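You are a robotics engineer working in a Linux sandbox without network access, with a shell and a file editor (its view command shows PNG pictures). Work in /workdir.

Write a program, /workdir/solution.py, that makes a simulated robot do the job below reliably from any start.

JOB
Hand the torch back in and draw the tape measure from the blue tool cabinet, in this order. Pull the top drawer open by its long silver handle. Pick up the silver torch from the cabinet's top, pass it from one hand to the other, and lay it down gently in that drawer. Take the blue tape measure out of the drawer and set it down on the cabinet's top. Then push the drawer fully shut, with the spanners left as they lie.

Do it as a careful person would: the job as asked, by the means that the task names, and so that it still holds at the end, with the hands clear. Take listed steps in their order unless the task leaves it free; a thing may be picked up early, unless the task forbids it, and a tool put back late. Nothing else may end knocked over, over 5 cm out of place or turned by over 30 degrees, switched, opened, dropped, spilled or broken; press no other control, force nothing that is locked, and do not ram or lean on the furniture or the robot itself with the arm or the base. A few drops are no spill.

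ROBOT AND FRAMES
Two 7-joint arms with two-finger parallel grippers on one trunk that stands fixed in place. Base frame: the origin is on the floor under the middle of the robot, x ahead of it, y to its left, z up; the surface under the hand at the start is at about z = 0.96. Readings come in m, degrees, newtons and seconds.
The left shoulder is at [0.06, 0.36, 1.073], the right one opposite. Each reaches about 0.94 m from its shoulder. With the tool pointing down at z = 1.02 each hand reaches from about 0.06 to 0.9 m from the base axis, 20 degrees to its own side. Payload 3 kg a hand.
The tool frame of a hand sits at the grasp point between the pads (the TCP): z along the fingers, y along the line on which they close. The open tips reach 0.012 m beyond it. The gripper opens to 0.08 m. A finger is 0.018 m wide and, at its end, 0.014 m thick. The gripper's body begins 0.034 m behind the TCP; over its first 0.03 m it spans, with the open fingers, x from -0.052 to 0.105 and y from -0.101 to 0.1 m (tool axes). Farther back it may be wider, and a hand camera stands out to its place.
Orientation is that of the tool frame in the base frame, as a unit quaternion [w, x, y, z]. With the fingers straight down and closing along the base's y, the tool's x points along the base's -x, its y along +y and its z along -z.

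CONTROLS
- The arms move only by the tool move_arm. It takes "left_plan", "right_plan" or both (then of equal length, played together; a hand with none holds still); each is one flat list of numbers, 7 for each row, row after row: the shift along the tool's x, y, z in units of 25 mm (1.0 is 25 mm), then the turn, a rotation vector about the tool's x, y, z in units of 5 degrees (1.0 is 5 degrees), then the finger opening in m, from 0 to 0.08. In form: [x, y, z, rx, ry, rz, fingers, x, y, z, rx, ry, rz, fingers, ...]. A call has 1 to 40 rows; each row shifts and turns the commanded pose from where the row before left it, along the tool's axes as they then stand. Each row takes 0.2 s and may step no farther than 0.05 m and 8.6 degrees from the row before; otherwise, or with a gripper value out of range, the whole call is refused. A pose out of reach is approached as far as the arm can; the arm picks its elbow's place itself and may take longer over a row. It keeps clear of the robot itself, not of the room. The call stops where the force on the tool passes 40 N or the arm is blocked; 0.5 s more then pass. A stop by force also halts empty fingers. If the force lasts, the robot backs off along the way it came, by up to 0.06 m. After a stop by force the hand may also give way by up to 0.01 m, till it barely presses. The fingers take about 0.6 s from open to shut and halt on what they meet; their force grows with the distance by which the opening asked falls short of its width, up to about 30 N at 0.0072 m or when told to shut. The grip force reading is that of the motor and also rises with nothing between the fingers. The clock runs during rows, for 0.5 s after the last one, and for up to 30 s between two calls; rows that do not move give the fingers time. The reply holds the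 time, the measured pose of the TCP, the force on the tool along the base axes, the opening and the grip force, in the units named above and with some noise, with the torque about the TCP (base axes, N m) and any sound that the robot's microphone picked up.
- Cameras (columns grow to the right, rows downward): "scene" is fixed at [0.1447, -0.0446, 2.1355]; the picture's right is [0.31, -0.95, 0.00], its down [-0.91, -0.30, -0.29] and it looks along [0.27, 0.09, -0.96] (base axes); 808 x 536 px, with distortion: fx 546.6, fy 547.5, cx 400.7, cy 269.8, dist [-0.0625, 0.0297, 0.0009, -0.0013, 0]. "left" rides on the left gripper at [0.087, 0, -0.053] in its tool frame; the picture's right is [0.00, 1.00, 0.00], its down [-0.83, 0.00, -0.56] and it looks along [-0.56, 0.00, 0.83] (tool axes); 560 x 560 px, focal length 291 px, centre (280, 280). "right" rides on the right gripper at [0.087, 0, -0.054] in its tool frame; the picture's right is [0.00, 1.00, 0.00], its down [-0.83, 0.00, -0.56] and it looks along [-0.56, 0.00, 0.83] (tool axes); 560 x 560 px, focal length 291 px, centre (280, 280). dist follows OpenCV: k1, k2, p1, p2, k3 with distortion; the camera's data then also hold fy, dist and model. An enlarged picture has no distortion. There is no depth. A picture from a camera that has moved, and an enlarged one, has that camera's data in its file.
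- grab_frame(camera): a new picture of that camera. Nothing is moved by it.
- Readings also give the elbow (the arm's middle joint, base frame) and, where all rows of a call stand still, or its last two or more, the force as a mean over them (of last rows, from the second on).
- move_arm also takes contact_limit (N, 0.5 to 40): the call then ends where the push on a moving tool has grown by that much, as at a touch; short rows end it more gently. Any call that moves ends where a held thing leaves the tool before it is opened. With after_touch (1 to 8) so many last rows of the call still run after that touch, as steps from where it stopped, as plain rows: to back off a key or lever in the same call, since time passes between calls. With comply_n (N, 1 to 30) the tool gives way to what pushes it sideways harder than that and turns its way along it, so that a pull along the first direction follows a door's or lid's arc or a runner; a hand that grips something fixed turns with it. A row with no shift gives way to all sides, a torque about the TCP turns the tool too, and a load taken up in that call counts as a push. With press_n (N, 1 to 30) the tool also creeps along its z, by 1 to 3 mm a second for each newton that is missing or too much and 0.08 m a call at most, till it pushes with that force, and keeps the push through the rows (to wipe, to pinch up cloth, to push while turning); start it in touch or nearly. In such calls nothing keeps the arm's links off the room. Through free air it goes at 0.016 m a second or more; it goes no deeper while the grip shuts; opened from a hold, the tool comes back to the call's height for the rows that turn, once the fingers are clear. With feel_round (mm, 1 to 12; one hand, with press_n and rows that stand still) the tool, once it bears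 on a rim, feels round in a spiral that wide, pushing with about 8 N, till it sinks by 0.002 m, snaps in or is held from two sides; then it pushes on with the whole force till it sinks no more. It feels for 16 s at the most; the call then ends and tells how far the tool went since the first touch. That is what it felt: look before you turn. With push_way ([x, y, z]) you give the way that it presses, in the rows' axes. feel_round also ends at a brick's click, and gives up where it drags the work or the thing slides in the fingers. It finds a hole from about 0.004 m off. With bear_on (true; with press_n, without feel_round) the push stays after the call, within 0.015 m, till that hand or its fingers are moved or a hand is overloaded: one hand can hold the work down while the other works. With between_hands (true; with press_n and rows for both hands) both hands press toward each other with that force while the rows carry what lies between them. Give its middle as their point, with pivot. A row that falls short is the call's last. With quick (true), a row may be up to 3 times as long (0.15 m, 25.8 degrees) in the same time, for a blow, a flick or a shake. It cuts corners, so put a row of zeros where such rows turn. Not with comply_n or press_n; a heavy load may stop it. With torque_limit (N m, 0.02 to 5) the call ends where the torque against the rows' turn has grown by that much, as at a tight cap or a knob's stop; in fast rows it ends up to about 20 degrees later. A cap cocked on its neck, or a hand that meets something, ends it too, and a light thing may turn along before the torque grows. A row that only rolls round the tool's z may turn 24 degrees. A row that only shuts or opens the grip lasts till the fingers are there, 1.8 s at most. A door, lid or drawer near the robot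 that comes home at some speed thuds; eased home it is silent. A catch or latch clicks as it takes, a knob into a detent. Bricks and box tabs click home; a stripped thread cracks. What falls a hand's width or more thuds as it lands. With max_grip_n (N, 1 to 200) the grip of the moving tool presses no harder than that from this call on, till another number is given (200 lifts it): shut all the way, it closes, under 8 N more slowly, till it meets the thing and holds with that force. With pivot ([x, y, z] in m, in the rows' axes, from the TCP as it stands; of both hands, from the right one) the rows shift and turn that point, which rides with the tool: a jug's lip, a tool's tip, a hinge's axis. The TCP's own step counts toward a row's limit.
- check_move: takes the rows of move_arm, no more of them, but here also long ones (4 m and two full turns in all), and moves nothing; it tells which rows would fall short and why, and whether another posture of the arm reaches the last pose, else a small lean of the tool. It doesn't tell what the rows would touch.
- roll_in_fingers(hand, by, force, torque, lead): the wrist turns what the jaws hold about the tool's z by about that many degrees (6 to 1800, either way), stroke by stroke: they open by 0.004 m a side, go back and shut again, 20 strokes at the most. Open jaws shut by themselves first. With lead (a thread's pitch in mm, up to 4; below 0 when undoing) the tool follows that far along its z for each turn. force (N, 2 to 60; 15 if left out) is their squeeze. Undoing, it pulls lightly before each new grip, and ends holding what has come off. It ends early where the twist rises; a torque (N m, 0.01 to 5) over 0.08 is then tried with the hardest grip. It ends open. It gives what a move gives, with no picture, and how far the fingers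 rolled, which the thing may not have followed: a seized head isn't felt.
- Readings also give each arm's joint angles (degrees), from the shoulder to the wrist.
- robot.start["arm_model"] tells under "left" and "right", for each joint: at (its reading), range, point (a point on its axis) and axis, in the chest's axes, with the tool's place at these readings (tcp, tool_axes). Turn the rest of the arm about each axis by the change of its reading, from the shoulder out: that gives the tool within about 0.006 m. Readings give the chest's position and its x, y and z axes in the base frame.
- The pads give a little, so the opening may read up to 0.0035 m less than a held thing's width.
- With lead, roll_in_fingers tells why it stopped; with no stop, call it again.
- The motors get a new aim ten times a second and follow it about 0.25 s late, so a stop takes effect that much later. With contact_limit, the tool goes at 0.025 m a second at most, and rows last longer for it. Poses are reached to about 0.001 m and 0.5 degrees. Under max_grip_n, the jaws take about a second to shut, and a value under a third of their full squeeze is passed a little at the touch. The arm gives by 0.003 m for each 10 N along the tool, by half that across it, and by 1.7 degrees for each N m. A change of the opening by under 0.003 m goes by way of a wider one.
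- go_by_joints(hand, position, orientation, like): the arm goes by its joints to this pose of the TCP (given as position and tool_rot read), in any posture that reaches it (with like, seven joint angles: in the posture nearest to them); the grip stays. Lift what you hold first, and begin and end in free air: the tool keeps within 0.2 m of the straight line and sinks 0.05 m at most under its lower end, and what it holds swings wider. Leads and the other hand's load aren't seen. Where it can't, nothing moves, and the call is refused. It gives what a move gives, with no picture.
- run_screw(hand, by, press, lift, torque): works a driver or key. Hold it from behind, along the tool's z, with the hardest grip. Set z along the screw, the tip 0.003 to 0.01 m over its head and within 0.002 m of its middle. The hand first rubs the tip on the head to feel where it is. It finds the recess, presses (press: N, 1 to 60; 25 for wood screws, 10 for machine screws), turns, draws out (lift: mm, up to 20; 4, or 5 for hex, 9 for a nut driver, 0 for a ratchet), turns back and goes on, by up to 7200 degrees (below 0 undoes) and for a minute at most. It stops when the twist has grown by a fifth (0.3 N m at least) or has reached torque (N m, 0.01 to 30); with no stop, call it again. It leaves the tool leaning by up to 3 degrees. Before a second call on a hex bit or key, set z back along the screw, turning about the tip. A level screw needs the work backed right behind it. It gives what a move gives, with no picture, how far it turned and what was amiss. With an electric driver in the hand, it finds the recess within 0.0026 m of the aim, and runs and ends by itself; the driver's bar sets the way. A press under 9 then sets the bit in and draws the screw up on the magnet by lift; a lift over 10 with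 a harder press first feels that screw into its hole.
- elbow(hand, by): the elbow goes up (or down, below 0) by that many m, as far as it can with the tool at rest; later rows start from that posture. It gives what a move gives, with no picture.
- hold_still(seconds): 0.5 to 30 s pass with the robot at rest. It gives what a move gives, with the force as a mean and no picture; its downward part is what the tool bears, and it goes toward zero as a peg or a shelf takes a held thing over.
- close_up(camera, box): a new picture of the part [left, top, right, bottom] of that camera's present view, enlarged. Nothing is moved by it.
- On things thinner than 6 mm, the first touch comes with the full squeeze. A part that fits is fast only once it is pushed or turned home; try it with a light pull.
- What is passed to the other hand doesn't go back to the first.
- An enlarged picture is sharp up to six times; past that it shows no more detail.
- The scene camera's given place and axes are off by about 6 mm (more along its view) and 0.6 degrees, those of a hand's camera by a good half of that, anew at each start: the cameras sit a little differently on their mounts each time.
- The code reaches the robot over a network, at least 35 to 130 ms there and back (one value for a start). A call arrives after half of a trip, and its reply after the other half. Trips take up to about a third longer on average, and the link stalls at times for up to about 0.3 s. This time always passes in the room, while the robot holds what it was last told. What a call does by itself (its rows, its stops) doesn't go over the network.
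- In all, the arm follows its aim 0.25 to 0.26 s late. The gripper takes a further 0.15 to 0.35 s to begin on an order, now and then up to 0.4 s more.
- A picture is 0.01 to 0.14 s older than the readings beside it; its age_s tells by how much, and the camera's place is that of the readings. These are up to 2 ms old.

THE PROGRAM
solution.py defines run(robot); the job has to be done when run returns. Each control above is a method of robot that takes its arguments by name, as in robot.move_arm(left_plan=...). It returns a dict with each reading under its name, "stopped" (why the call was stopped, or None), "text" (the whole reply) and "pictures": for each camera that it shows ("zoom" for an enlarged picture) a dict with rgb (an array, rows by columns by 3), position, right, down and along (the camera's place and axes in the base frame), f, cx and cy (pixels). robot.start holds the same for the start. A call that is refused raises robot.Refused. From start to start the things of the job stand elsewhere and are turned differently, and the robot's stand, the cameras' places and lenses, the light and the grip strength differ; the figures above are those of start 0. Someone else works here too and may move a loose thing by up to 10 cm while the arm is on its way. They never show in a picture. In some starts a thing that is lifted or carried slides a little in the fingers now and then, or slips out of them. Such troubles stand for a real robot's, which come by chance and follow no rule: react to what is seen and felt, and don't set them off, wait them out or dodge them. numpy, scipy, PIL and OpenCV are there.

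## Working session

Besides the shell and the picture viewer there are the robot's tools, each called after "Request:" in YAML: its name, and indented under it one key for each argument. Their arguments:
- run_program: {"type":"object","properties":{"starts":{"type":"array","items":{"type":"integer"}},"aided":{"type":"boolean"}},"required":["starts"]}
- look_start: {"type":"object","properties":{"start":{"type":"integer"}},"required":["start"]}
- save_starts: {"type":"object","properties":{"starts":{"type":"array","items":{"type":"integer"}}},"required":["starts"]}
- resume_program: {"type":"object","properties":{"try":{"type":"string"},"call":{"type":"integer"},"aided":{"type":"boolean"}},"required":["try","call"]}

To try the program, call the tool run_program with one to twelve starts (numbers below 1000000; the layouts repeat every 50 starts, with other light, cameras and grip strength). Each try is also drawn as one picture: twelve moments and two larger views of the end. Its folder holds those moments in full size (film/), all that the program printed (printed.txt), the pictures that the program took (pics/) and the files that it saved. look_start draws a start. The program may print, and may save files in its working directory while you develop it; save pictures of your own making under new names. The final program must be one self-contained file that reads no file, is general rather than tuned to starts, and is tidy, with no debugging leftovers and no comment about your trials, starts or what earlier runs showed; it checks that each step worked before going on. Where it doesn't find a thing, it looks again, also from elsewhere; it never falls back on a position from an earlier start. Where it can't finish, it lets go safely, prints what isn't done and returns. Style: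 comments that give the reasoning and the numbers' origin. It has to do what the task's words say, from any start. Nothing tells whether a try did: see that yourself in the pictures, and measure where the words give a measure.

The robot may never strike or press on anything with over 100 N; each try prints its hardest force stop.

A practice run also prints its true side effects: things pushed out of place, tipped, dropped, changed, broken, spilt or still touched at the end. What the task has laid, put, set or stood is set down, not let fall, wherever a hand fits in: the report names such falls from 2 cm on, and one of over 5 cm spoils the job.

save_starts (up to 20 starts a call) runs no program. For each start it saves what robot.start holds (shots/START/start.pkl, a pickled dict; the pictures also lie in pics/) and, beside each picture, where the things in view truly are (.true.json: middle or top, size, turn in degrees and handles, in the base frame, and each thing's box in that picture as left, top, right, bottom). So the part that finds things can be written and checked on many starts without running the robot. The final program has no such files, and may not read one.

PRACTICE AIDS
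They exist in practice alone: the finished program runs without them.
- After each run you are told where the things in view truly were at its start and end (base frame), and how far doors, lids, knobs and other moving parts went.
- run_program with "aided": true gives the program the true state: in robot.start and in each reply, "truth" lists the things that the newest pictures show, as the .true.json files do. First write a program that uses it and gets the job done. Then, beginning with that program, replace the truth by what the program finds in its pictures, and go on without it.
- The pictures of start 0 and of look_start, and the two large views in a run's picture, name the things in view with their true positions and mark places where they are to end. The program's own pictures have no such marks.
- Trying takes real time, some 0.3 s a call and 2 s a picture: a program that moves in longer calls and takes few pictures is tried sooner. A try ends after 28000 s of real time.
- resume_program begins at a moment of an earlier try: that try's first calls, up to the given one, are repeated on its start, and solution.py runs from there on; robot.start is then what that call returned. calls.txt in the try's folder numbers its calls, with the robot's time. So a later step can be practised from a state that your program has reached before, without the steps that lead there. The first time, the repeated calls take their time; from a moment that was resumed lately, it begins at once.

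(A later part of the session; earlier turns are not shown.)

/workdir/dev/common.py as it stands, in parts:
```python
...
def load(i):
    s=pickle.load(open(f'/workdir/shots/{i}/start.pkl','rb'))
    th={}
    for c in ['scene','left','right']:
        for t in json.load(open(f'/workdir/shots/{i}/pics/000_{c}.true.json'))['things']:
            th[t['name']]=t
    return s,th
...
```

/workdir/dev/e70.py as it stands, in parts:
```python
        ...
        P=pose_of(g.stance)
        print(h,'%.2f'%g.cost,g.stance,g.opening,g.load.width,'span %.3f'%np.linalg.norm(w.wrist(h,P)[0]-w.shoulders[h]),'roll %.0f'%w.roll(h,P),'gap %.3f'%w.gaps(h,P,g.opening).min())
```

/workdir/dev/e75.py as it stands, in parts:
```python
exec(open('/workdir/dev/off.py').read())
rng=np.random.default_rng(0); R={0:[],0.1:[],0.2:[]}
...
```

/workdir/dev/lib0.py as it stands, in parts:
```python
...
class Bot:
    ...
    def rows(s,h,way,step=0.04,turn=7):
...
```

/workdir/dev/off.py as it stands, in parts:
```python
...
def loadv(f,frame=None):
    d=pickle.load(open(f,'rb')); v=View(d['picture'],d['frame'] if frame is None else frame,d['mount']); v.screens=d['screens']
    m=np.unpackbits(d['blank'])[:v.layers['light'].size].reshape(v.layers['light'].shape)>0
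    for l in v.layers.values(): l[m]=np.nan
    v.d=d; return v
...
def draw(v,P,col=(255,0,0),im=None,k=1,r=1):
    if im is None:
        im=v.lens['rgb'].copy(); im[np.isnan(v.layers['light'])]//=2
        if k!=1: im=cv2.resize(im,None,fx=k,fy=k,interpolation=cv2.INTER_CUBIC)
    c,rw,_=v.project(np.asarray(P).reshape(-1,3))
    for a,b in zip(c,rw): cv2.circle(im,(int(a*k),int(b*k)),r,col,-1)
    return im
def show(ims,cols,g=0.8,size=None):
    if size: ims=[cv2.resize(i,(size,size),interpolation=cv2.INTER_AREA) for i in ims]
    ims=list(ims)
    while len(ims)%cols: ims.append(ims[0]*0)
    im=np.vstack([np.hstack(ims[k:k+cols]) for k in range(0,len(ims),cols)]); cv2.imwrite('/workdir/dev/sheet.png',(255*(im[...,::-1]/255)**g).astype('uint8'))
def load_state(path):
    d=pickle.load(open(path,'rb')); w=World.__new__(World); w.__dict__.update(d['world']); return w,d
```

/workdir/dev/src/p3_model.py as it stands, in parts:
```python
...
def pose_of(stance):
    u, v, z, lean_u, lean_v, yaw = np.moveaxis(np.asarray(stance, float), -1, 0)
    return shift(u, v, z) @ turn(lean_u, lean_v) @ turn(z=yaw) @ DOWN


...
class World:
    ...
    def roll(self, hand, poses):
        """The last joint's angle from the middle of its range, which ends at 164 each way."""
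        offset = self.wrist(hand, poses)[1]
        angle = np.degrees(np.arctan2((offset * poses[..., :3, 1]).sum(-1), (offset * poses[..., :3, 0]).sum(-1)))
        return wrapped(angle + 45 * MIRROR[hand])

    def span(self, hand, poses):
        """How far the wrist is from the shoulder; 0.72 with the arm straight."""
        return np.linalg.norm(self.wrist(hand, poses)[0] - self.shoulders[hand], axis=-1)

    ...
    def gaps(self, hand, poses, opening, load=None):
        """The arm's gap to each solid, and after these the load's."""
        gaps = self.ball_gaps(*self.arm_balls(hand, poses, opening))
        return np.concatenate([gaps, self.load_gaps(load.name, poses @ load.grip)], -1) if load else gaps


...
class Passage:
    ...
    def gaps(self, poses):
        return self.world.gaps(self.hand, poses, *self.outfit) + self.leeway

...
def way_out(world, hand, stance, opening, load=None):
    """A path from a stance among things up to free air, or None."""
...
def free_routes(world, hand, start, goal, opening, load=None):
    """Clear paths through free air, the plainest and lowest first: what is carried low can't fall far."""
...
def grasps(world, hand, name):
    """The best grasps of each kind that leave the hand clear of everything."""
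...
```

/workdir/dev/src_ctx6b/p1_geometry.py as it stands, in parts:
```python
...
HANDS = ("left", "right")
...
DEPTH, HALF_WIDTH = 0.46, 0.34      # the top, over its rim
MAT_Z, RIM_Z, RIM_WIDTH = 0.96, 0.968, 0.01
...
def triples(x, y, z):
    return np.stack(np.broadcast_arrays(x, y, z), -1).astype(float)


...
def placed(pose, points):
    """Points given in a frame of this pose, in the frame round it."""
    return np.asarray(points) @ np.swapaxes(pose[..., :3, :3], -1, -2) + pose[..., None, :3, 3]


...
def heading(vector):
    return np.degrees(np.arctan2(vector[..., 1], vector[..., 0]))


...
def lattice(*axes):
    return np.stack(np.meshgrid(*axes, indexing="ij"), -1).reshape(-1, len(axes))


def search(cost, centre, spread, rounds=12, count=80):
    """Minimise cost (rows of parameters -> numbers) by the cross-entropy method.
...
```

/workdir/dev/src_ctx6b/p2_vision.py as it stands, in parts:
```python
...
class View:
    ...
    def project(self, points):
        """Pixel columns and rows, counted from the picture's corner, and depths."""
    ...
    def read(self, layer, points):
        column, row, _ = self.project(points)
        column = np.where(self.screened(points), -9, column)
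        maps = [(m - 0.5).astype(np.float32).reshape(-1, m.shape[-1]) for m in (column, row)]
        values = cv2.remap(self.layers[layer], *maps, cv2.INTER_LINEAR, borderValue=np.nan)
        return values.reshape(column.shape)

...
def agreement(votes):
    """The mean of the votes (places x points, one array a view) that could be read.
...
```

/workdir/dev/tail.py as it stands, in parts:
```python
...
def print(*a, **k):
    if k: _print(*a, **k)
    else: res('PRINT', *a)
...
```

Request:
run_program:
  starts: [240,246,247,251,252,253,254,255,256,257,259,260]
  aided: true

```text
start 240: the program ran to its end; ended at 241 s after 124 calls; force stops 0; side effects: none; picture: runs/043_start240/film.png
truly, at the start (base frame, m): top tool cabinet drawer middle [0.621, 0.01, 0.872], slid to 0.0 (shut 0.0, open 0.375); torch middle [0.663, 0.066, 0.982], turned -160.0 degrees; tool cabinet top top [0.72, 0.01, 0.96], turned -90.0 degrees; oil can middle [0.62, -0.138, 1.053], turned -80.0 degrees; measuring jug middle [0.85, -0.23, 1.032], turned -60.0 degrees
truly, at the end (base frame, m): top tool cabinet drawer middle [0.621, 0.01, 0.872], slid to -0.0 (shut 0.0, open 0.375); torch middle [0.694, 0.103, 0.872], turned 8.0 degrees; tape measure middle [0.667, 0.033, 0.993], turned 43.0 degrees; tool cabinet top top [0.72, 0.01, 0.96], turned -90.0 degrees; polisher switch middle [0.515, -0.67, 0.933], turned to 0.0 degrees (shut 0.0, open 90.0)
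truly, parts that move: top tool cabinet drawer slides from 0 (shut) to 375 (open) mm: 0 at the start, 0 to 329.7 on the way, -0 at the end; polisher switch turns from 0 (shut) to 90 (open) degrees: 0 at the start, 0 to 0 on the way, 0 at the end; second tool cabinet drawer slides from 0 (shut) to 375 (open) mm: 0 at the start, 0 to 0 on the way, 0 at the end; third tool cabinet drawer slides from 0 (shut) to 375 (open) mm: 0 at the start, 0 to 0 on the way, 0 at the end; fourth tool cabinet drawer slides from 0 (shut) to 375 (open) mm: 0 at the start, 0 to 0 on the way, 0 at the end; vice jaw slides from 0 (shut) to 80 (open) mm: 0 at the start, 0 to 0 on the way, 0 at the end

start 246: the program ran to its end; ended at 88 s after 40 calls; force stops 0; side effects: none; picture: runs/043_start246/film.png
truly, at the start (base frame, m): top tool cabinet drawer middle [0.671, -0.04, 0.872], slid to 0.0 (shut 0.0, open 0.375); torch middle [0.651, 0.207, 0.982], turned 111.0 degrees; tool cabinet top top [0.77, -0.04, 0.96], turned -90.0 degrees; oil can middle [0.67, -0.171, 1.053], turned -80.0 degrees; measuring jug middle [0.9, -0.28, 1.032], turned -60.0 degrees
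truly, at the end (base frame, m): top tool cabinet drawer middle [0.312, -0.04, 0.872], slid to 0.3592 (shut 0.0, open 0.375); torch middle [0.651, 0.207, 0.982], turned 111.0 degrees; top tool cabinet drawer inside top [0.402, -0.04, 0.852], turned -90.0 degrees; tape measure middle [0.531, -0.272, 0.886], turned -92.0 degrees; tool cabinet top top [0.77, -0.04, 0.96], turned -90.0 degrees; polisher switch middle [0.565, -0.72, 0.933], turned to 0.0 degrees (shut 0.0, open 90.0)
truly, parts that move: top tool cabinet drawer slides from 0 (shut) to 375 (open) mm: 0 at the start, 0 to 359.2 on the way, 359.2 at the end; polisher switch turns from 0 (shut) to 90 (open) degrees: 0 at the start, 0 to 0 on the way, 0 at the end

start 247: the program ran to its end; ended at 238 s after 120 calls; force stops 0; side effects: none; picture: runs/043_start247/film.png
truly, at the start (base frame, m): top tool cabinet drawer middle [0.621, 0.01, 0.872], slid to 0.0 (shut 0.0, open 0.375); torch middle [0.661, 0.082, 0.982], turned 78.0 degrees; tool cabinet top top [0.72, 0.01, 0.96], turned -90.0 degrees; oil can middle [0.579, -0.18, 1.053], turned -80.0 degrees; measuring jug middle [0.85, -0.23, 1.032], turned -60.0 degrees
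truly, at the end (base frame, m): top tool cabinet drawer middle [0.621, 0.01, 0.872], slid to -0.0 (shut 0.0, open 0.375); torch middle [0.627, 0.095, 0.872], turned -176.0 degrees; tape measure middle [0.675, 0.012, 0.993], turned -146.0 degrees; tool cabinet top top [0.72, 0.01, 0.96], turned -90.0 degrees; polisher switch middle [0.515, -0.67, 0.933], turned to 0.0 degrees (shut 0.0, open 90.0)
truly, parts that move: top tool cabinet drawer slides from 0 (shut) to 375 (open) mm: 0 at the start, 0 to 324.4 on the way, -0 at the end; polisher switch turns from 0 (shut) to 90 (open) degrees: 0 at the start, 0 to 0 on the way, 0 at the end; vice screw bar turns from 0 (shut) to 200 (open) degrees: 0 at the start, 0 to 0 on the way, 0 at the end

start 251: the program ran to its end; ended at 239 s after 122 calls; force stops 0; side effects: none; picture: runs/043_start251/film.png
truly, at the start (base frame, m): top tool cabinet drawer middle [0.671, 0.01, 0.872], slid to 0.0 (shut 0.0, open 0.375); torch middle [0.663, 0.101, 0.982], turned -20.0 degrees; tool cabinet top top [0.77, 0.01, 0.96], turned -90.0 degrees; oil can middle [0.67, -0.24, 1.053], turned -80.0 degrees; measuring jug middle [0.9, -0.23, 1.032], turned -60.0 degrees; polisher switch middle [0.565, -0.67, 0.933], turned to 0.0 degrees (shut 0.0, open 90.0)
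truly, at the end (base frame, m): top tool cabinet drawer middle [0.671, 0.01, 0.872], slid to -0.0 (shut 0.0, open 0.375); torch middle [0.732, 0.096, 0.871], turned -5.0 degrees; tape measure middle [0.707, 0.006, 0.993], turned -43.0 degrees; tool cabinet top top [0.77, 0.01, 0.96], turned -90.0 degrees; polisher switch middle [0.565, -0.67, 0.933], turned to 0.0 degrees (shut 0.0, open 90.0)
truly, parts that move: top tool cabinet drawer slides from 0 (shut) to 375 (open) mm: 0 at the start, 0 to 368.7 on the way, -0 at the end; polisher switch turns from 0 (shut) to 90 (open) degrees: 0 at the start, 0 to 0 on the way, 0 at the end

start 252: the program ran to its end; ended at 277 s after 130 calls; force stops 0; side effects: none; picture: runs/043_start252/film.png
truly, at the start (base frame, m): top tool cabinet drawer middle [0.571, -0.04, 0.872], slid to 0.0 (shut 0.0, open 0.375); torch middle [0.692, 0.149, 0.982], turned 158.0 degrees; tool cabinet top top [0.67, -0.04, 0.96], turned -90.0 degrees; oil can middle [0.57, -0.19, 1.053], turned -80.0 degrees; measuring jug middle [0.8, -0.28, 1.032], turned -60.0 degrees
truly, at the end (base frame, m): top tool cabinet drawer middle [0.571, -0.04, 0.872], slid to 0.0 (shut 0.0, open 0.375); torch middle [0.61, -0.127, 0.872], turned -16.0 degrees; tape measure middle [0.627, -0.04, 0.993], turned -178.0 degrees; tool cabinet top top [0.67, -0.04, 0.96], turned -90.0 degrees; polisher switch middle [0.465, -0.72, 0.933], turned to 0.0 degrees (shut 0.0, open 90.0)
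truly, parts that move: top tool cabinet drawer slides from 0 (shut) to 375 (open) mm: 0 at the start, 0 to 256.9 on the way, 0 at the end; vice screw bar turns from 0 (shut) to 200 (open) degrees: 0 at the start, 0 to 0 on the way, 0 at the end; vice jaw slides from 0 (shut) to 80 (open) mm: 0 at the start, 0 to 0 on the way, 0 at the end; polisher switch turns from 0 (shut) to 90 (open) degrees: 0 at the start, 0 to 0 on the way, 0 at the end

start 253: the program ran to its end; ended at 247 s after 124 calls; force stops 0; side effects: none; picture: runs/043_start253/film.png
truly, at the start (base frame, m): top tool cabinet drawer middle [0.621, 0.01, 0.872], slid to 0.0 (shut 0.0, open 0.375); torch middle [0.672, 0.206, 0.982], turned -86.0 degrees; tool cabinet top top [0.72, 0.01, 0.96], turned -90.0 degrees; oil can middle [0.62, -0.133, 1.053], turned -80.0 degrees; measuring jug middle [0.85, -0.23, 1.032], turned -60.0 degrees
truly, at the end (base frame, m): top tool cabinet drawer middle [0.621, 0.01, 0.872], slid to 0.0 (shut 0.0, open 0.375); torch middle [0.704, -0.091, 0.871], turned 168.0 degrees; tape measure middle [0.659, 0.033, 0.993], turned -179.0 degrees; tool cabinet top top [0.72, 0.01, 0.96], turned -90.0 degrees; polisher switch middle [0.515, -0.67, 0.933], turned to 0.0 degrees (shut 0.0, open 90.0)
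truly, parts that move: top tool cabinet drawer slides from 0 (shut) to 375 (open) mm: 0 at the start, 0 to 326.6 on the way, 0 at the end; polisher switch turns from 0 (shut) to 90 (open) degrees: 0 at the start, 0 to 0 on the way, 0 at the end; vice screw bar turns from 0 (shut) to 200 (open) degrees: 0 at the start, 0 to 0 on the way, 0 at the end; vice jaw slides from 0 (shut) to 80 (open) mm: 0 at the start, 0 to 0 on the way, 0 at the end; polisher mop turns from 0 (shut) to 360 (open) degrees: 0 at the start, 0 to 0 on the way, 0 at the end

start 254: the program ran to its end; ended at 303 s after 153 calls; force stops 0; side effects: none; picture: runs/043_start254/film.png
truly, at the start (base frame, m): top tool cabinet drawer middle [0.621, 0.06, 0.872], slid to 0.0 (shut 0.0, open 0.375); torch middle [0.779, 0.157, 0.982], turned -65.0 degrees; tool cabinet top top [0.72, 0.06, 0.96], turned -90.0 degrees; oil can middle [0.62, -0.194, 1.053], turned -80.0 degrees; measuring jug middle [0.85, -0.18, 1.032], turned -60.0 degrees
truly, at the end (base frame, m): top tool cabinet drawer middle [0.621, 0.06, 0.872], slid to -0.0 (shut 0.0, open 0.375); torch middle [0.683, -0.036, 0.871], turned 160.0 degrees; tape measure middle [0.668, 0.057, 0.993], turned 10.0 degrees; tool cabinet top top [0.72, 0.06, 0.96], turned -90.0 degrees; polisher switch middle [0.515, -0.62, 0.933], turned to 0.0 degrees (shut 0.0, open 90.0)
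truly, parts that move: top tool cabinet drawer slides from 0 (shut) to 375 (open) mm: 0 at the start, 0 to 301.8 on the way, -0 at the end; second tool cabinet drawer slides from 0 (shut) to 375 (open) mm: 0 at the start, 0 to 0 on the way, 0 at the end; third tool cabinet drawer slides from 0 (shut) to 375 (open) mm: 0 at the start, 0 to 0 on the way, 0 at the end; fourth tool cabinet drawer slides from 0 (shut) to 375 (open) mm: 0 at the start, 0 to 0 on the way, 0 at the end; vice screw bar turns from 0 (shut) to 200 (open) degrees: 0 at the start, 0 to 0 on the way, 0 at the end; polisher switch turns from 0 (shut) to 90 (open) degrees: 0 at the start, 0 to 0 on the way, 0 at the end

start 255: the program ran to its end; ended at 247 s after 127 calls; force stops 0; side effects: none; picture: runs/043_start255/film.png
truly, at the start (base frame, m): top tool cabinet drawer middle [0.621, -0.04, 0.872], slid to 0.0 (shut 0.0, open 0.375); torch middle [0.642, 0.213, 0.982], turned 12.0 degrees; tool cabinet top top [0.72, -0.04, 0.96], turned -90.0 degrees; oil can middle [0.552, -0.23, 1.053], turned -80.0 degrees; measuring jug middle [0.85, -0.28, 1.032], turned -60.0 degrees
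truly, at the end (base frame, m): top tool cabinet drawer middle [0.621, -0.04, 0.872], slid to -0.0 (shut 0.0, open 0.375); torch middle [0.682, 0.053, 0.87], turned 10.0 degrees; tape measure middle [0.668, -0.039, 0.993], turned -152.0 degrees; tool cabinet top top [0.72, -0.04, 0.96], turned -90.0 degrees; polisher switch middle [0.515, -0.72, 0.933], turned to 0.0 degrees (shut 0.0, open 90.0)
truly, parts that move: top tool cabinet drawer slides from 0 (shut) to 375 (open) mm: 0 at the start, 0 to 308.7 on the way, -0 at the end; vice screw bar turns from 0 (shut) to 200 (open) degrees: 0 at the start, 0 to 0 on the way, 0 at the end; polisher switch turns from 0 (shut) to 90 (open) degrees: 0 at the start, 0 to 0 on the way, 0 at the end

start 256: the program ran to its end; ended at 333 s after 164 calls; force stops 0; side effects: none; picture: runs/043_start256/film.png
truly, at the start (base frame, m): top tool cabinet drawer middle [0.771, -0.04, 0.872], slid to 0.0 (shut 0.0, open 0.375); torch middle [0.824, 0.18, 0.982], turned -143.0 degrees; tool cabinet top top [0.87, -0.04, 0.96], turned -90.0 degrees; oil can middle [0.722, -0.23, 1.053], turned -80.0 degrees
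truly, at the end (base frame, m): top tool cabinet drawer middle [0.771, -0.04, 0.872], slid to 0.0 (shut 0.0, open 0.375); torch middle [0.769, 0.051, 0.87], turned -1.0 degrees; tape measure middle [0.824, -0.036, 0.993], turned -20.0 degrees; tool cabinet top top [0.87, -0.04, 0.96], turned -90.0 degrees
truly, parts that move: top tool cabinet drawer slides from 0 (shut) to 375 (open) mm: 0 at the start, 0 to 367.8 on the way, 0 at the end; second tool cabinet drawer slides from 0 (shut) to 375 (open) mm: 0 at the start, 0 to 0 on the way, 0 at the end; third tool cabinet drawer slides from 0 (shut) to 375 (open) mm: 0 at the start, 0 to 0 on the way, 0 at the end; fourth tool cabinet drawer slides from 0 (shut) to 375 (open) mm: 0 at the start, 0 to 0 on the way, 0 at the end

start 257: the program ran to its end; ended at 312 s after 163 calls; force stops 0; side effects: none; picture: runs/043_start257/film.png
truly, at the start (base frame, m): top tool cabinet drawer middle [0.621, 0.01, 0.872], slid to 0.0 (shut 0.0, open 0.375); torch middle [0.767, 0.26, 0.982], turned -28.0 degrees; tool cabinet top top [0.72, 0.01, 0.96], turned -90.0 degrees; oil can middle [0.62, -0.114, 1.053], turned -80.0 degrees; measuring jug middle [0.85, -0.23, 1.032], turned -60.0 degrees
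truly, at the end (base frame, m): top tool cabinet drawer middle [0.621, 0.01, 0.872], slid to 0.0 (shut 0.0, open 0.375); torch middle [0.697, 0.11, 0.871], turned -174.0 degrees; tape measure middle [0.688, 0.053, 0.993], turned 2.0 degrees; tool cabinet top top [0.72, 0.01, 0.96], turned -90.0 degrees; polisher switch middle [0.515, -0.67, 0.933], turned to 0.0 degrees (shut 0.0, open 90.0)
truly, parts that move: top tool cabinet drawer slides from 0 (shut) to 375 (open) mm: 0 at the start, 0 to 330.3 on the way, 0 at the end; polisher switch turns from 0 (shut) to 90 (open) degrees: 0 at the start, 0 to 0 on the way, 0 at the end; vice screw bar turns from 0 (shut) to 200 (open) degrees: 0 at the start, 0 to 0 on the way, 0 at the end; polisher mop turns from 0 (shut) to 360 (open) degrees: 0 at the start, 0 to 0 on the way, 0 at the end

start 259: the program ran to its end; ended at 246 s after 125 calls; force stops 0; side effects: none; picture: runs/043_start259/film.png
truly, at the start (base frame, m): top tool cabinet drawer middle [0.621, 0.01, 0.872], slid to 0.0 (shut 0.0, open 0.375); torch middle [0.815, 0.11, 0.982], turned -146.0 degrees; tool cabinet top top [0.72, 0.01, 0.96], turned -90.0 degrees; oil can middle [0.62, -0.112, 1.053], turned -80.0 degrees; measuring jug middle [0.85, -0.23, 1.032], turned -60.0 degrees
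truly, at the end (base frame, m): top tool cabinet drawer middle [0.621, 0.01, 0.872], slid to -0.0 (shut 0.0, open 0.375); torch middle [0.686, 0.104, 0.872], turned 5.0 degrees; tape measure middle [0.676, 0.048, 0.993], turned -84.0 degrees; tool cabinet top top [0.72, 0.01, 0.96], turned -90.0 degrees; polisher switch middle [0.515, -0.67, 0.933], turned to 0.0 degrees (shut 0.0, open 90.0)
truly, parts that move: top tool cabinet drawer slides from 0 (shut) to 375 (open) mm: 0 at the start, 0 to 325.4 on the way, -0 at the end; polisher switch turns from 0 (shut) to 90 (open) degrees: 0 at the start, 0 to 0 on the way, 0 at the end

start 260: the program ran to its end; ended at 234 s after 115 calls; force stops 0; side effects: none; picture: runs/043_start260/film.png
truly, at the start (base frame, m): top tool cabinet drawer middle [0.571, -0.04, 0.872], slid to 0.0 (shut 0.0, open 0.375); torch middle [0.669, 0.054, 0.982], turned -93.0 degrees; tool cabinet top top [0.67, -0.04, 0.96], turned -90.0 degrees; oil can middle [0.57, -0.285, 1.053], turned -80.0 degrees; measuring jug middle [0.8, -0.28, 1.032], turned -60.0 degrees
truly, at the end (base frame, m): top tool cabinet drawer middle [0.571, -0.04, 0.872], slid to 0.0 (shut 0.0, open 0.375); torch middle [0.617, 0.05, 0.872], turned 19.0 degrees; tape measure middle [0.626, -0.044, 0.993], turned 148.0 degrees; tool cabinet top top [0.67, -0.04, 0.96], turned -90.0 degrees; polisher switch middle [0.465, -0.72, 0.933], turned to 0.0 degrees (shut 0.0, open 90.0)
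truly, parts that move: top tool cabinet drawer slides from 0 (shut) to 375 (open) mm: 0 at the start, 0 to 256.5 on the way, 0 at the end; polisher switch turns from 0 (shut) to 90 (open) degrees: 0 at the start, 0 to 0 on the way, 0 at the end; vice screw bar turns from 0 (shut) to 200 (open) degrees: 0 at the start, 0 to 0 on the way, 0 at the end
```

```bash
cd /workdir; dev/sm 43; dev/lg 246 '#1[0-9] ' 200 | head -50
```

```text
== 043_start240
   open 0.330 depth -0.170 lat -0.094 yaw 31 err [1. -1.]
== 043_start246
   open 0.359 depth -0.007 lat -0.230 yaw -92 err [1. -3.]
   PRINT Stopped: no hand could get hold of the torch where it lies. Not done: pass the torch on and lay it in the drawer; set the tape measure on the top; shut the draw
== 043_start247
   open 0.324 depth -0.084 lat -0.246 yaw -146 err [-1. 1.]
== 043_start251
   open 0.368 depth -0.169 lat -0.266 yaw -29 err [6. -5.]
   #99 t187 R n17 [0.162 0.002 1.02] [3. 3. 135.] w0.0322 F [-0.3, -0.2, -2.5] T4 STOP17: touch
   #100 t188 R n7 [0.162 0.002 1.02] [3. 3. 135.] w0.0322 F [-0.6, -0.1, -2.5] T5 STOP4: touch
== 043_start252
   open 0.257 depth 0.006 lat 0.094 yaw -149 err [-1. -2.]
== 043_start253
   open 0.327 depth -0.164 lat 0.048 yaw 177 err [-3. -2.]
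== 043_start254
   open 0.302 depth -0.205 lat 0.083 yaw 12 err [-0. -0.]
   #98 SLIP R [-0.202 0.085 0.96]
== 043_start255
   open 0.309 depth -0.234 lat -0.012 yaw -154 err [-1. -1.]
   #121 t236 R n16 [-0.032 -0.065 0.916] [-0. -90. 90.] w0.0237 F [-3.3, -3.1, 2.6] T20 STOP16: touch
== 043_start256
   open 0.368 depth 0.013 lat -0.055 yaw -12 err [2. -1.]
   #86 SLIP R [-0.202 0.093 0.999]
   #118 t233 R n36 [-0.181 0.088 0.896] [-1. -11. 175.] w0.0430 F [0.3, 0.5, -2.9] T4 STOP36: touch
   #119 t236 R n14 [-0.182 0.088 0.881] [-1. -11. 175.] w0.0429 F [1.0, -0.9, -0.2] T5 STOP13: touch
== 043_start257
   open 0.331 depth -0.044 lat -0.081 yaw 4 err [1. 1.]
   #71 inhand [4.8 -3.1 15.7] yaw -5.8 tilt 79 M [-0.1,
   #75 inhand [2.5 -3.2 4.2] yaw -3.6 tilt 90 M [0.04, 
== 043_start259
   open 0.325 depth -0.262 lat -0.173 yaw -106 err [-1. -0.] spanners 4
== 043_start260
   open 0.256 depth -0.174 lat -0.136 yaw 146 err [-0. -0.]
#10 t17 L n12 [-0.077 0.45 1.312] [-2. -1. 5.] w0.0801 F [0.8, -0.3, 0.0] q [1 -25 -7 109 0 95 0] 
#11 t19 L n6 [-0.152 0.592 1.299] [-0. -0. 10.] w0.0801 F [0.1, 0.1, -0.1] q [-6 -31 -17 114 -8 96 -11] 
#13 t22 R n12 [-0.101 -0.428 1.313] [2. -1. -12.] w0.0799 F [0.5, 0.2, -0.5] q [-6 -27 -8 110 -2 96 -1] 
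#14 t24 R n6 [-0.188 -0.562 1.298] [-0. -0. -20.] w0.0799 F [0.6, 0.4, 0.6] q [-13 -32 -18 114 -10 96 -10] 
#15 t27 R go_by [-0.062 -0.062 1.261] [-0. -90. 90.] w0.0799 F [-1.6, 0.4, -0.7] q [33 -34 6 146 -113 43 34] 
#17 t29 R n6 [-0.064 -0.063 1.066] [0. -90. 90.] w0.0600 F [-0.5, 0.0, -0.8] q [34 -15 12 157 -127 63 64] 
#18 t32 R n11 [-0.062 -0.062 0.916] [0. -90. 90.] w0.0600 F [-0.2, 0.1, -0.2] q [35 15 14 154 -132 85 79] 
#19 t34 R n1 [-0.029 -0.064 0.916] [0. -90. 90.] w0.0600 F [0.2, -0.2, -0.6] q [33 16 11 150 -136 82 78] T8 
#20 t35 R n3 [-0.029 -0.064 0.916] [0. -90. 90.] w0.0240 F [-0.7, -0.7, 0.2] q [33 16 12 150 -136 82 78] 
#21 t37 R n6 [-0.05 -0.064 0.916] [0. -90. 90.] w0.0240 F [3.9, -2.3, 0.1] q [34 15 13 153 -133 84 78] 
#22 t46 R n39 [-0.359 -0.065 0.916] [-0. -90. 90.] w0.0240 F [4.7, -3.6, -1.3] q [62 13 45 164 -74 101 86] 
#23 t48 R n10 [-0.388 -0.065 0.916] [0. -90. 90.] w0.0240 F [3.0, -5.5, -1.0] q [66 15 48 161 -69 104 86] T10 
#24 t50 R n3 [-0.388 -0.065 0.916] [0. -90. 90.] w0.0598 F [0.2, -0.3, -0.1] q [66 15 48 162 -69 104 86] 
#25 t52 R n4 [-0.42 -0.063 0.916] [0. -90. 90.] w0.0598 F [0.7, 0.6, 1.0] q [69 18 50 158 -64 107 87] 
#26 t53 R n7 [-0.42 -0.063 1.016] [0. -90. 90.] w0.0598 F [0.3, 0.5, -0.2] q [72 -20 53 166 -53 93 60] 
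#27 t56 R n8 [-0.418 -0.064 1.265] [0. -90. 90.] w0.0598 F [-0.3, -0.7, 0.3] q [84 -55 32 157 -62 96 15] 
#28 t57 R n1 [-0.419 -0.064 1.264] [0. -90. 90.] w0.0799 F [0.3, -0.4, 0.3] q [84 -55 32 157 -62 96 15] 
#29 t61 R go_by [-0.186 -0.563 1.301] [0. 0. -20.] w0.0799 F [-0.5, 0.2, 0.2] q [-31 -29 -6 114 -3 96 -17] 
 state hand_in_torch call 29
>> hand_in_torch [] wall 52
 state look_in_drawer call 29
>> look_in_drawer ['right'] wall 52
#31 t64 R n12 [-0.217 -0.192 1.244] [-2. -0. -11.] w0.0799 F [0.2, -0.8, 0.3] q [-18 -55 26 133 19 98 12] 
#32 t66 R n10 [-0.242 0.113 1.2] [-4. -1. -4.] w0.0799 F [0.1, 0.4, 1.1] q [-26 -42 65 109 34 93 37] 
#33 t68 R elbow [-0.242 0.112 1.2] [-4. -1. -4.] w0.0799 F [-0.6, -0.3, 0.0] q [14 -15 43 111 8 83 58] 
#36 t71 R n10 [-0.243 -0.111 1.199] [4. -1. 4.] w0.0799 F [-0.2, -0.6, 0.3] q [19 -49 14 141 14 84 24] 
 find_tape [-0.006 -0.233 0.885 -93.247] q0.93 true [-0.007 -0.23 0.886 -91.796 1.] 21.3s
 find_spanners [array([-0.143, -0.168, -0.971]), array([-0.146, 0.167, -4.742]), array([-0.136, -0.001, -1.347])] 3.5s
RES open 0.359 tape true depth -0.007 lat -0.230 yaw -92 err [1. -3.] spanners 3
>> reach_for ['torch', ('left', 'right')] wall 85
>> reach_for ['torch', ('left', 'right')] wall 88
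>> reach_for ['torch', ('left', 'right')] wall 91
>> reach_for ['torch', ('left', 'right')] wall 93
>> reach_for ['torch', ('left', 'right')] wall 95
>> reach_for ['torch', ('left', 'right')] wall 97
>> reach_for ['torch', ('left', 'right')] wall 99
>> reach_for ['torch', ('left', 'right')] wall 101
RES PRINT Stopped: no hand could get hold of the torch where it lies. Not done: pass the torch on and lay it in the drawer; set the tape measure on the top; shut the drawer.
#39 t86 R n12 [-0.198 -0.465 1.278] [1. -0. -15.] w0.0799 F [-0.1, -0.4, 0.3] q [3 -45 -18 125 -12 98 3] 
#40 t88 R n4 [-0.186 -0.564 1.301] [0. -0. -20.] w0.0799 F [-0.1, 0.7, -0.2] q [1 -35 -27 113 -15 98 -4] 
RES END
RES cab [0.9 1.86 0.2] elbow-wall 0.27 wall 110
```

```bash
cd /workdir; grep find_ runs/043_start246/log.txt | sed -E 's/ +/ /g' | head -4; cat > dev/e76.py <<'E'
exec(open('/workdir/dev/off.py').read())
w,d=load_state('/workdir/runs/043_start246/state_hand_in_torch.pkl')
print(w.shoulders, w.opening, {k:np.r_[p[:3,3],heading(p[:3,0])] for k,p in w.things.items()})
for h in HANDS:
    for g in grasps(w,h,'torch'):
        P=pose_of(g.stance)
        way=way_out(w,h,g.stance,g.opening)
        print(h,'%.2f'%g.cost,g.stance,g.opening,g.load.width,'span %.3f'%w.span(h,P),'roll %.0f'%w.roll(h,P),'gap %.3f'%w.gaps(h,P,g.opening).min(), None if way is None else len(list(free_routes(w,h,d['arms']['at'][h],way[-1],g.opening))))
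vs=[loadv(f'/workdir/runs/043_start246/v0{k}.pkl') for k in (1,2)]
show([draw(v,[p[:3,3] for p in w.things.values()],r=4) for v in vs],2)
E
OMP_NUM_THREADS=1 python3 dev/e76.py
```

```text
 find_oil_can [ 0.132 -0.151 0.96 99.98 ] q0.92 true [ 0.131 -0.129 1.053 -79.796 0. ] 0.1s
 find_jug [0.054 0.229 0.96 0. ] q0.35 true [ 0.362 -0.237 1.032 -59.796 0. ] 1.2s
 find_torch [ 0.112 0.248 0.979 111.081] q0.88 true [ 0.111 0.249 0.982 111.204 0. ] 3.9s
 find_tape [ -0.006 -0.233 0.885 -93.247] q0.93 true [ -0.007 -0.23 0.886 -91.796 1. ] 21.3s
{'left': array([-0.481,  0.4  ,  1.073]), 'right': array([-0.478, -0.32 ,  1.073])} 0.3592977154506912 {'oil can': array([ 0.132, -0.151,  0.96 , 99.98 ]), 'jug': array([0.054, 0.229, 0.96 , 0.   ]), 'torch': array([  0.112,   0.248,   0.979, 111.081])}
```

View /workdir/dev/sheet.png

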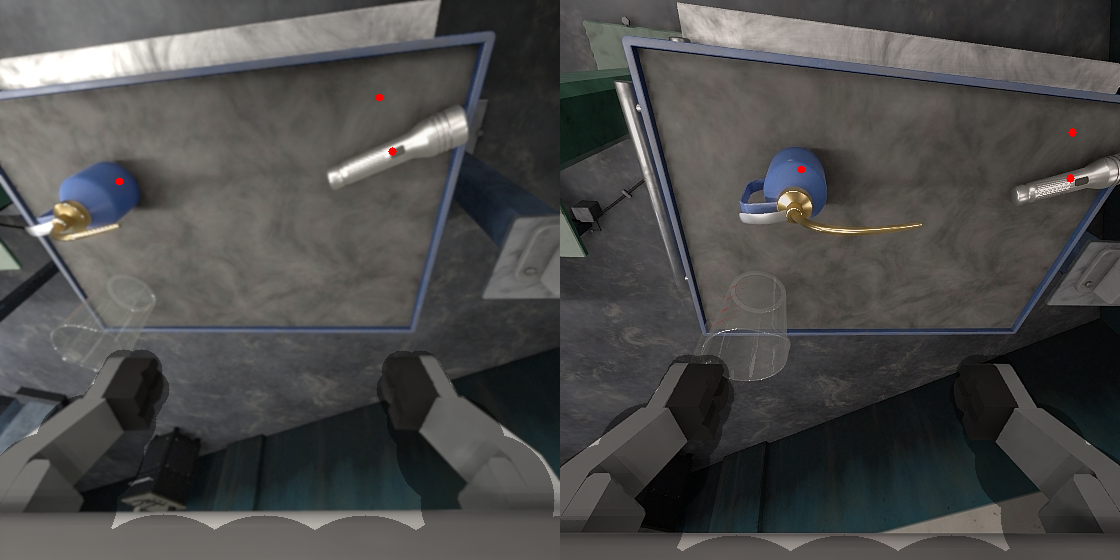

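```bash
cd /workdir; grep -h find_jug runs/0[2-4]*/log.txt | sed -E 's/[][]/ /g; s/q//' | awk '{d=sqrt(($2-$8)^2+($3-$9)^2); if ($8=="None") print "none",$6; else if (d>0.03) print "BAD",$6,$2,$3,$8,$9; else print "ok",$6}' | sort -k1,1 -k2,2n | awk '{n[$1]++; if ($1!="ok" || n[$1]<12) print} END{for (k in n) print k,n[k]}' | tr '\n' ';'
cat > dev/e77.py <<'E'
exec(open('/workdir/dev/off.py').read())
# dataset of survey views in the true cabinet frame
D=[]; seen=set()
for r in sorted(glob.glob('/workdir/runs/0[2-4]*'),reverse=True):
    s=int(r.split('start')[1])
    if s in seen or not os.path.exists(r+'/v02.pkl') or not os.path.exists(r+'/state_hand_in_torch.pkl'): continue
    ds=[pickle.load(open(r+'/v0%d.pkl'%k,'rb')) for k in (1,2)]
    if any('survey' not in d['where'] for d in ds) or not ds[0]['truth']: continue
    st=pickle.load(open(r+'/state_hand_in_torch.pkl','rb')); F=st['arms']['from_base']
    T={t['name']:t for d in ds for t in d['truth']}
    T={**{t['name']:t for t in st['start'].get('truth') or []},**T}
    j=T.get('measuring jug'); seen.add(s)
    D.append((s,r,F,None if j is None else (placed(F,[j['centre']])[0][:2],j['yaw']+heading(F[:3,0]))))
pickle.dump(D,open('/tmp/jugs.pkl','wb')); print(len(D),sum(d[3] is None for d in D))
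print(sorted({(s%50,*np.round(j[0],2).tolist(),round(j[1])) for s,r,F,j in D if j and abs(j[0][0]-.36)>.02}))
E
OMP_NUM_THREADS=1 python3 dev/e77.py
```

```text
BAD 0.32 0.097 -0.281 0.36 -0.242;BAD 0.35 0.054 0.229 0.362 -0.237;BAD 0.35 0.055 -0.255 0.362 -0.236;BAD 0.35 0.102 -0.266 0.359 -0.241;BAD 0.35 0.124 -0.238 0.36 -0.238;BAD 0.36 0.056 -0.273 0.359 -0.239;BAD 0.36 0.103 -0.276 0.362 -0.241;BAD 0.36 0.135 -0.283 0.366 -0.24;BAD 0.36 0.174 -0.282 0.362 -0.239;BAD 0.37 0.053 -0.272 0.36 -0.239;BAD 0.37 0.056 -0.247 0.36 -0.239;BAD 0.37 0.056 -0.268 0.36 -0.238;BAD 0.37 0.059 -0.281 0.36 -0.238;BAD 0.37 0.061 -0.28 0.362 -0.239;BAD 0.37 0.107 -0.282 0.359 -0.241;BAD 0.38 0.059 -0.278 0.357 -0.235;BAD 0.38 0.059 -0.285 0.361 -0.237;BAD 0.38 0.104 -0.277 0.359 -0.242;BAD 0.38 0.123 -0.284 0.362 -0.237;BAD 0.38 0.134 -0.284 0.356 -0.238;BAD 0.38 0.134 -0.289 0.361 -0.239;BAD 0.38 0.136 -0.288 0.359 -0.239;BAD 0.39 0.056 -0.272 0.361 -0.237;BAD 0.39 0.13 -0.283 0.356 -0.238;BAD 0.40 0.089 -0.279 0.361 -0.237;BAD 0.40 0.09 -0.278 0.359 -0.241;BAD 0.40 0.11 -0.28 0.363 -0.237;BAD 0.41 0.056 -0.263 0.357 -0.24;BAD 0.41 0.056 -0.285 0.358 -0.239;BAD 0.41 0.057 -0.279 0.359 -0.238;BAD 0.41 0.058 -0.283 0.359 -0.238;BAD 0.41 0.097 -0.278 0.358 -0.24;BAD 0.41 0.113 -0.291 0.361 -0.238;BAD 0.41 0.144 -0.226 0.366 -0.237;BAD 0.42 0.06 -0.285 0.36 -0.239;BAD 0.42 0.061 -0.287 0.363 -0.236;BAD 0.42 0.079 -0.286 0.361 -0.239;BAD 0.42 0.116 -0.285 0.361 -0.239;BAD 0.42 0.144 -0.226 0.366 -0.237;BAD 0.43 0.057 -0.286 0.36 -0.238;BAD 0.43 0.099 -0.282 0.361 -0.242;BAD 0.44 0.062 -0.285 0.361 -0.236;BAD 0.44 0.18 -0.283 0.363 -0.238;BAD 0.47 0.12 -0.286 0.361 -0.239;none 0.35;none 0.36;none 0.43;none 0.44;none 0.44;none 0.47;none 0.48;none 0.54;ok 0.34;ok 0.35;ok 0.35;ok 0.35;ok 0.36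;ok 0.36;ok 0.36;ok 0.37;ok 0.37;ok 0.37;ok 0.38;none 8;BAD 44;ok 136;129 4
[]
```

```bash
cd /workdir; cat > dev/e78.py <<'E'
exec(open('/workdir/dev/off.py').read())
D=[d for d in pickle.load(open('/tmp/jugs.pkl','rb'))]
part=int(sys.argv[1]); D=D[part::2]
angle = np.radians(np.arange(0, 360, 10)); ring = triples(np.cos(angle), np.sin(angle), 0)
def mk(kind,gap,scale,foot=True):
    def score(views,spots):
        votes=[]
        for view in views:
            parts=[]
            for radius,height,points in ((0.0585,0.145,ring),(0.042,0.003,ring[::2]))[:1+foot]:
                c=triples(spots[:,:1],spots[:,1:],MAT_Z+height)
                on,a,b=(view.read('light',c+(radius+g)*points) for g in (0,gap,-gap))
                if kind=='step': x=on-a
                elif kind=='min': x=on-np.maximum(a,b)
                elif kind=='ridge': x=on-(a+b)/2
                elif kind=='ridge2': x=on-(a+b)/2-np.abs(a-b)/4
                parts.append(np.tanh(x/scale))
            votes.append(np.concatenate(parts,-1))
        return agreement(votes)
    return score
V={'old':mk('step',.006,.1),'min4':mk('min',.004,.1),'min6':mk('min',.006,.1),'min4s':mk('min',.004,.05),'r2_4':mk('ridge2',.004,.1),'r4':mk('ridge',.004,.1),'min4nf':mk('min',.004,.1,False)}
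grid = lattice(np.arange(0.05, DEPTH - 0.05, 0.003), np.arange(0.05 - HALF_WIDTH, HALF_WIDTH - 0.05, 0.003))
near=np.hypot(*(grid-[.351,-.226]).T)<.025
out={k:[] for k in V}
for s,r,F,j in D:
    vs=[loadv(r+'/v0%d.pkl'%k,F) for k in (1,2)]
    for k,f in V.items():
        sc=np.concatenate([f(vs,grid[i:i+4000]) for i in range(0,len(grid),4000)])
        res=[]
        for m in (near,~near):
            seed=grid[m][np.argmax(sc[m])]
            row,c=search(lambda x:-f(vs,x),seed,[.002,.002],rounds=6,count=40); res+= [-c]
        out[k].append([s]+res)
pickle.dump(out,open('/tmp/jo%d.pkl'%part,'wb'))
E
cat > /tmp/sum.py <<'E'
import pickle,numpy as np
np.set_printoptions(precision=2,suppress=True,linewidth=200)
a,b=(pickle.load(open('/tmp/jo%d.pkl'%k,'rb')) for k in (0,1))
for k in a:
    x=np.array(a[k]+b[k]); m=x[:,1]-x[:,2]
    print(k,'true',np.percentile(x[:,1],[0,5,25,50]),'false',np.percentile(x[:,2],[50,95,100]),'wrong',(m<0).sum(),x[np.argsort(m)[:4],0].astype(int),np.sort(m)[:4])
E
(OMP_NUM_THREADS=1 python3 dev/e78.py 0 & OMP_NUM_THREADS=1 python3 dev/e78.py 1; wait); python3 /tmp/sum.py
```

```text
old true [0.27 0.3  0.37 0.42] false [0.37 0.42 0.46] wrong 31 [108  69  19 141] [-0.14 -0.13 -0.12 -0.11]
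min4 true [-0.14 -0.08 -0.03  0.05] false [-0.08 -0.06 -0.04] wrong 6 [52 98 82 69] [-0.05 -0.03 -0.01 -0.01]
min6 true [-0.06  0.01  0.13  0.2 ] false [-0.06 -0.01  0.01] wrong 0 [98 19 52 67] [0.02 0.02 0.03 0.06]
min4s true [-0.16 -0.11 -0.03  0.05] false [-0.14 -0.09 -0.04] wrong 2 [69 52 67 98] [-0.02 -0.01  0.02  0.03]
r2_4 true [-0.    0.07  0.15  0.22] false [0.03 0.08 0.09] wrong 3 [52 98 82 68] [-0.04 -0.02 -0.    0.  ]
r4 true [0.19 0.25 0.33 0.39] false [0.22 0.27 0.3 ] wrong 1 [ 19 244  52  63] [-0.03  0.    0.    0.02]
min4nf true [-0.13 -0.05  0.05  0.15] false [-0.04  0.02  0.06] wrong 10 [52 98 93 68] [-0.08 -0.06 -0.03 -0.02]
```

```bash
cd /workdir; cat > dev/e79.py <<'E'
exec(open('/workdir/dev/e78.py').read().split("def mk(")[0].replace("part=int(sys.argv[1]); D=D[part::2]",""))
D=[d for d in D if d[0] in (98,19,52,67,69,82,68,244,63,93,246,108,141,240,213,231,103,56,30,2)]
VS=[[loadv(r+'/v0%d.pkl'%k,F) for k in (1,2)] for s,r,F,j in D]
def ringscore(vs,rows,g=.006):
    c=triples(rows[:,:1],rows[:,1:2],MAT_Z+rows[:,2:3]); R=rows[:,3,None,None]
    votes=[]
    for v in vs:
        on,a,b=(v.read('light',c+(R+x)*ring) for x in (0,g,-g)); votes.append(np.tanh((on-np.maximum(a,b))/.1))
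    return agreement(votes)
for (s,*_),vs in zip(D,VS):
    o=[]
    for h,R in ((.145,.0585),(.003,.042)):
        row,c=search(lambda x:-ringscore(vs,x),[.351,-.226,h,R],[.003,.003,.003,.002],rounds=15,count=200); o+=[row*1000,round(-c,2)]
    print(s,*[np.round(x,2) if np.ndim(x)==0 else x.round() for x in o])
ims=[]
for (s,*_),vs in zip(D,VS):
    if s in (98,19,52,67):
        for v in vs:
            c,r,_=v.project(np.array([.351,-.226,MAT_Z+.08])); im=cv2.copyMakeBorder(v.lens['rgb'],200,200,200,200,0); ims.append(im[int(r)+120:int(r)+280,int(c)+120:int(c)+280])
show(ims,4,size=320)
E
OMP_NUM_THREADS=1 python3 dev/e79.py
```

```text
246 [ 347. -225.  149.   58.] 0.39 [ 348. -224.    9.   44.] 0.51
240 [ 352. -227.  144.   58.] 0.35 [ 355. -227.    0.   45.] 0.47
244 [ 351. -224.  144.   60.] 0.15 [ 354. -227.   -0.   45.] 0.25
231 [ 352. -228.  144.   59.] 0.41 [ 355. -227.    1.   45.] 0.49
213 [ 353. -227.  143.   59.] 0.22 [ 352. -226.    2.   45.] 0.3
98 [ 354. -234.  140.   59.] 0.25 [ 354. -228.   -0.   44.] 0.26
103 [ 353. -228.  144.   58.] 0.46 [ 353. -226.    3.   45.] 0.49
52 [ 357. -227.  142.   57.] 0.29 [ 348. -226.    6.   44.] 0.15
141 [ 356. -228.  141.   60.] 0.16 [ 348. -224.   11.   44.] 0.36
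93 [ 355. -228.  141.   59.] 0.38 [ 356. -227.   -2.   45.] 0.48
82 [ 349. -227.  144.   57.] 0.11 [ 354. -227.    4.   46.] 0.2
69 [ 353. -226.  142.   59.] 0.17 [ 351. -227.    8.   45.] 0.27
68 [ 355. -218.  145.   56.] 0.13 [ 351. -222.    5.   38.] 0.07
67 [ 357. -227.  140.   58.] 0.29 [ 357. -225.   -1.   44.] 0.4
63 [ 354. -226.  142.   58.] 0.17 [ 348. -223.   10.   45.] 0.39
108 [ 349. -227.  149.   59.] 0.38 [ 350. -225.    9.   45.] 0.53
56 [ 347. -226.  148.   58.] 0.28 [ 350. -225.    6.   44.] 0.29
19 [ 355. -229.  140.   57.] 0.2 [ 354. -227.   -2.   44.] 0.17
```

View /workdir/dev/sheet.png

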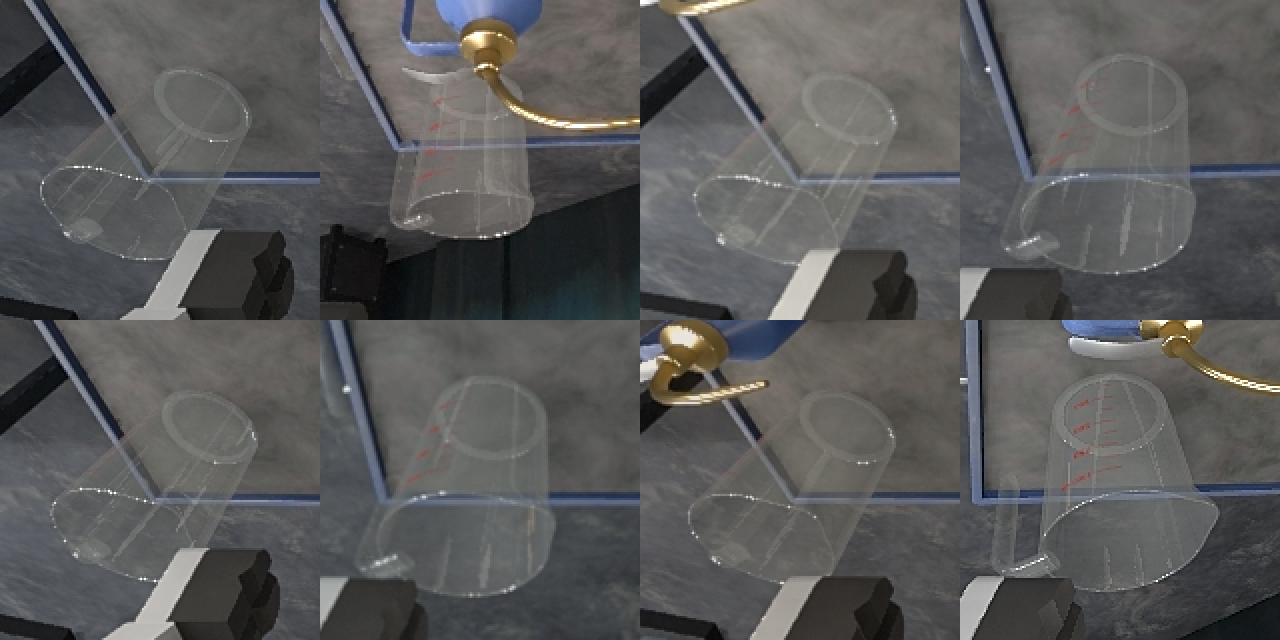

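```bash
cd /workdir; python3 - <<'E'
s=open('dev/e78.py').read()
i=s.index('def mk('); j=s.index('grid = ')
s=s[:i]+'''def mk(gap,scale,tol=0,fg=None,lo=-1):
    def score(views,spots):
        votes=[]
        for view in views:
            parts=[]
            for radius,height,g in ((0.0585,0.143,gap),(0.045,0.002,fg or gap)):
                c=triples(spots[:,:1],spots[:,1:],MAT_Z+height)
                rd=lambda x: view.read('light',c+(radius+x)*ring)
                on=rd(0) if not tol else np.maximum(rd(tol),rd(-tol))
                parts.append(np.maximum(lo,np.tanh((on-np.maximum(rd(g),rd(-g)))/scale)))
            votes.append(np.concatenate(parts,-1))
        return agreement(votes)
    return score
V={'8':mk(.008,.1),'8s':mk(.008,.05),'10s':mk(.01,.05),'10':mk(.01,.1),'8ss':mk(.008,.025),'9t':mk(.009,.05,.0015),'12s':mk(.012,.05)}
'''+s[j:]
open('dev/e78.py','w').write(s)
E
(OMP_NUM_THREADS=1 python3 dev/e78.py 0 & OMP_NUM_THREADS=1 python3 dev/e78.py 1; wait); python3 /tmp/sum.py
```

```text
8 true [0.09 0.18 0.33 0.4 ] false [-0.05 -0.01  0.04] wrong 0 [ 19  69 225  98] [0.14 0.2  0.21 0.21]
8s true [0.13 0.24 0.42 0.54] false [-0.07 -0.01  0.06] wrong 0 [ 19  69 225 227] [0.22 0.27 0.3  0.3 ]
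10s true [0.24 0.34 0.49 0.57] false [-0.03  0.04  0.1 ] wrong 0 [ 19  69  68 280] [0.31 0.31 0.32 0.34]
10 true [0.17 0.28 0.38 0.45] false [-0.02  0.02  0.06] wrong 0 [ 68  19  69 225] [0.2  0.25 0.25 0.26]
8ss true [0.18 0.28 0.47 0.61] false [-0.07  0.    0.09] wrong 0 [ 19  69 225 280] [0.29 0.3  0.34 0.35]
9t true [0.39 0.46 0.6  0.66] false [0.07 0.16 0.21] wrong 0 [280  69 227  68] [0.32 0.36 0.36 0.4 ]
12s true [0.32 0.39 0.52 0.59] false [-0.    0.07  0.12] wrong 0 [280 225 253  19] [0.32 0.34 0.37 0.37]
```

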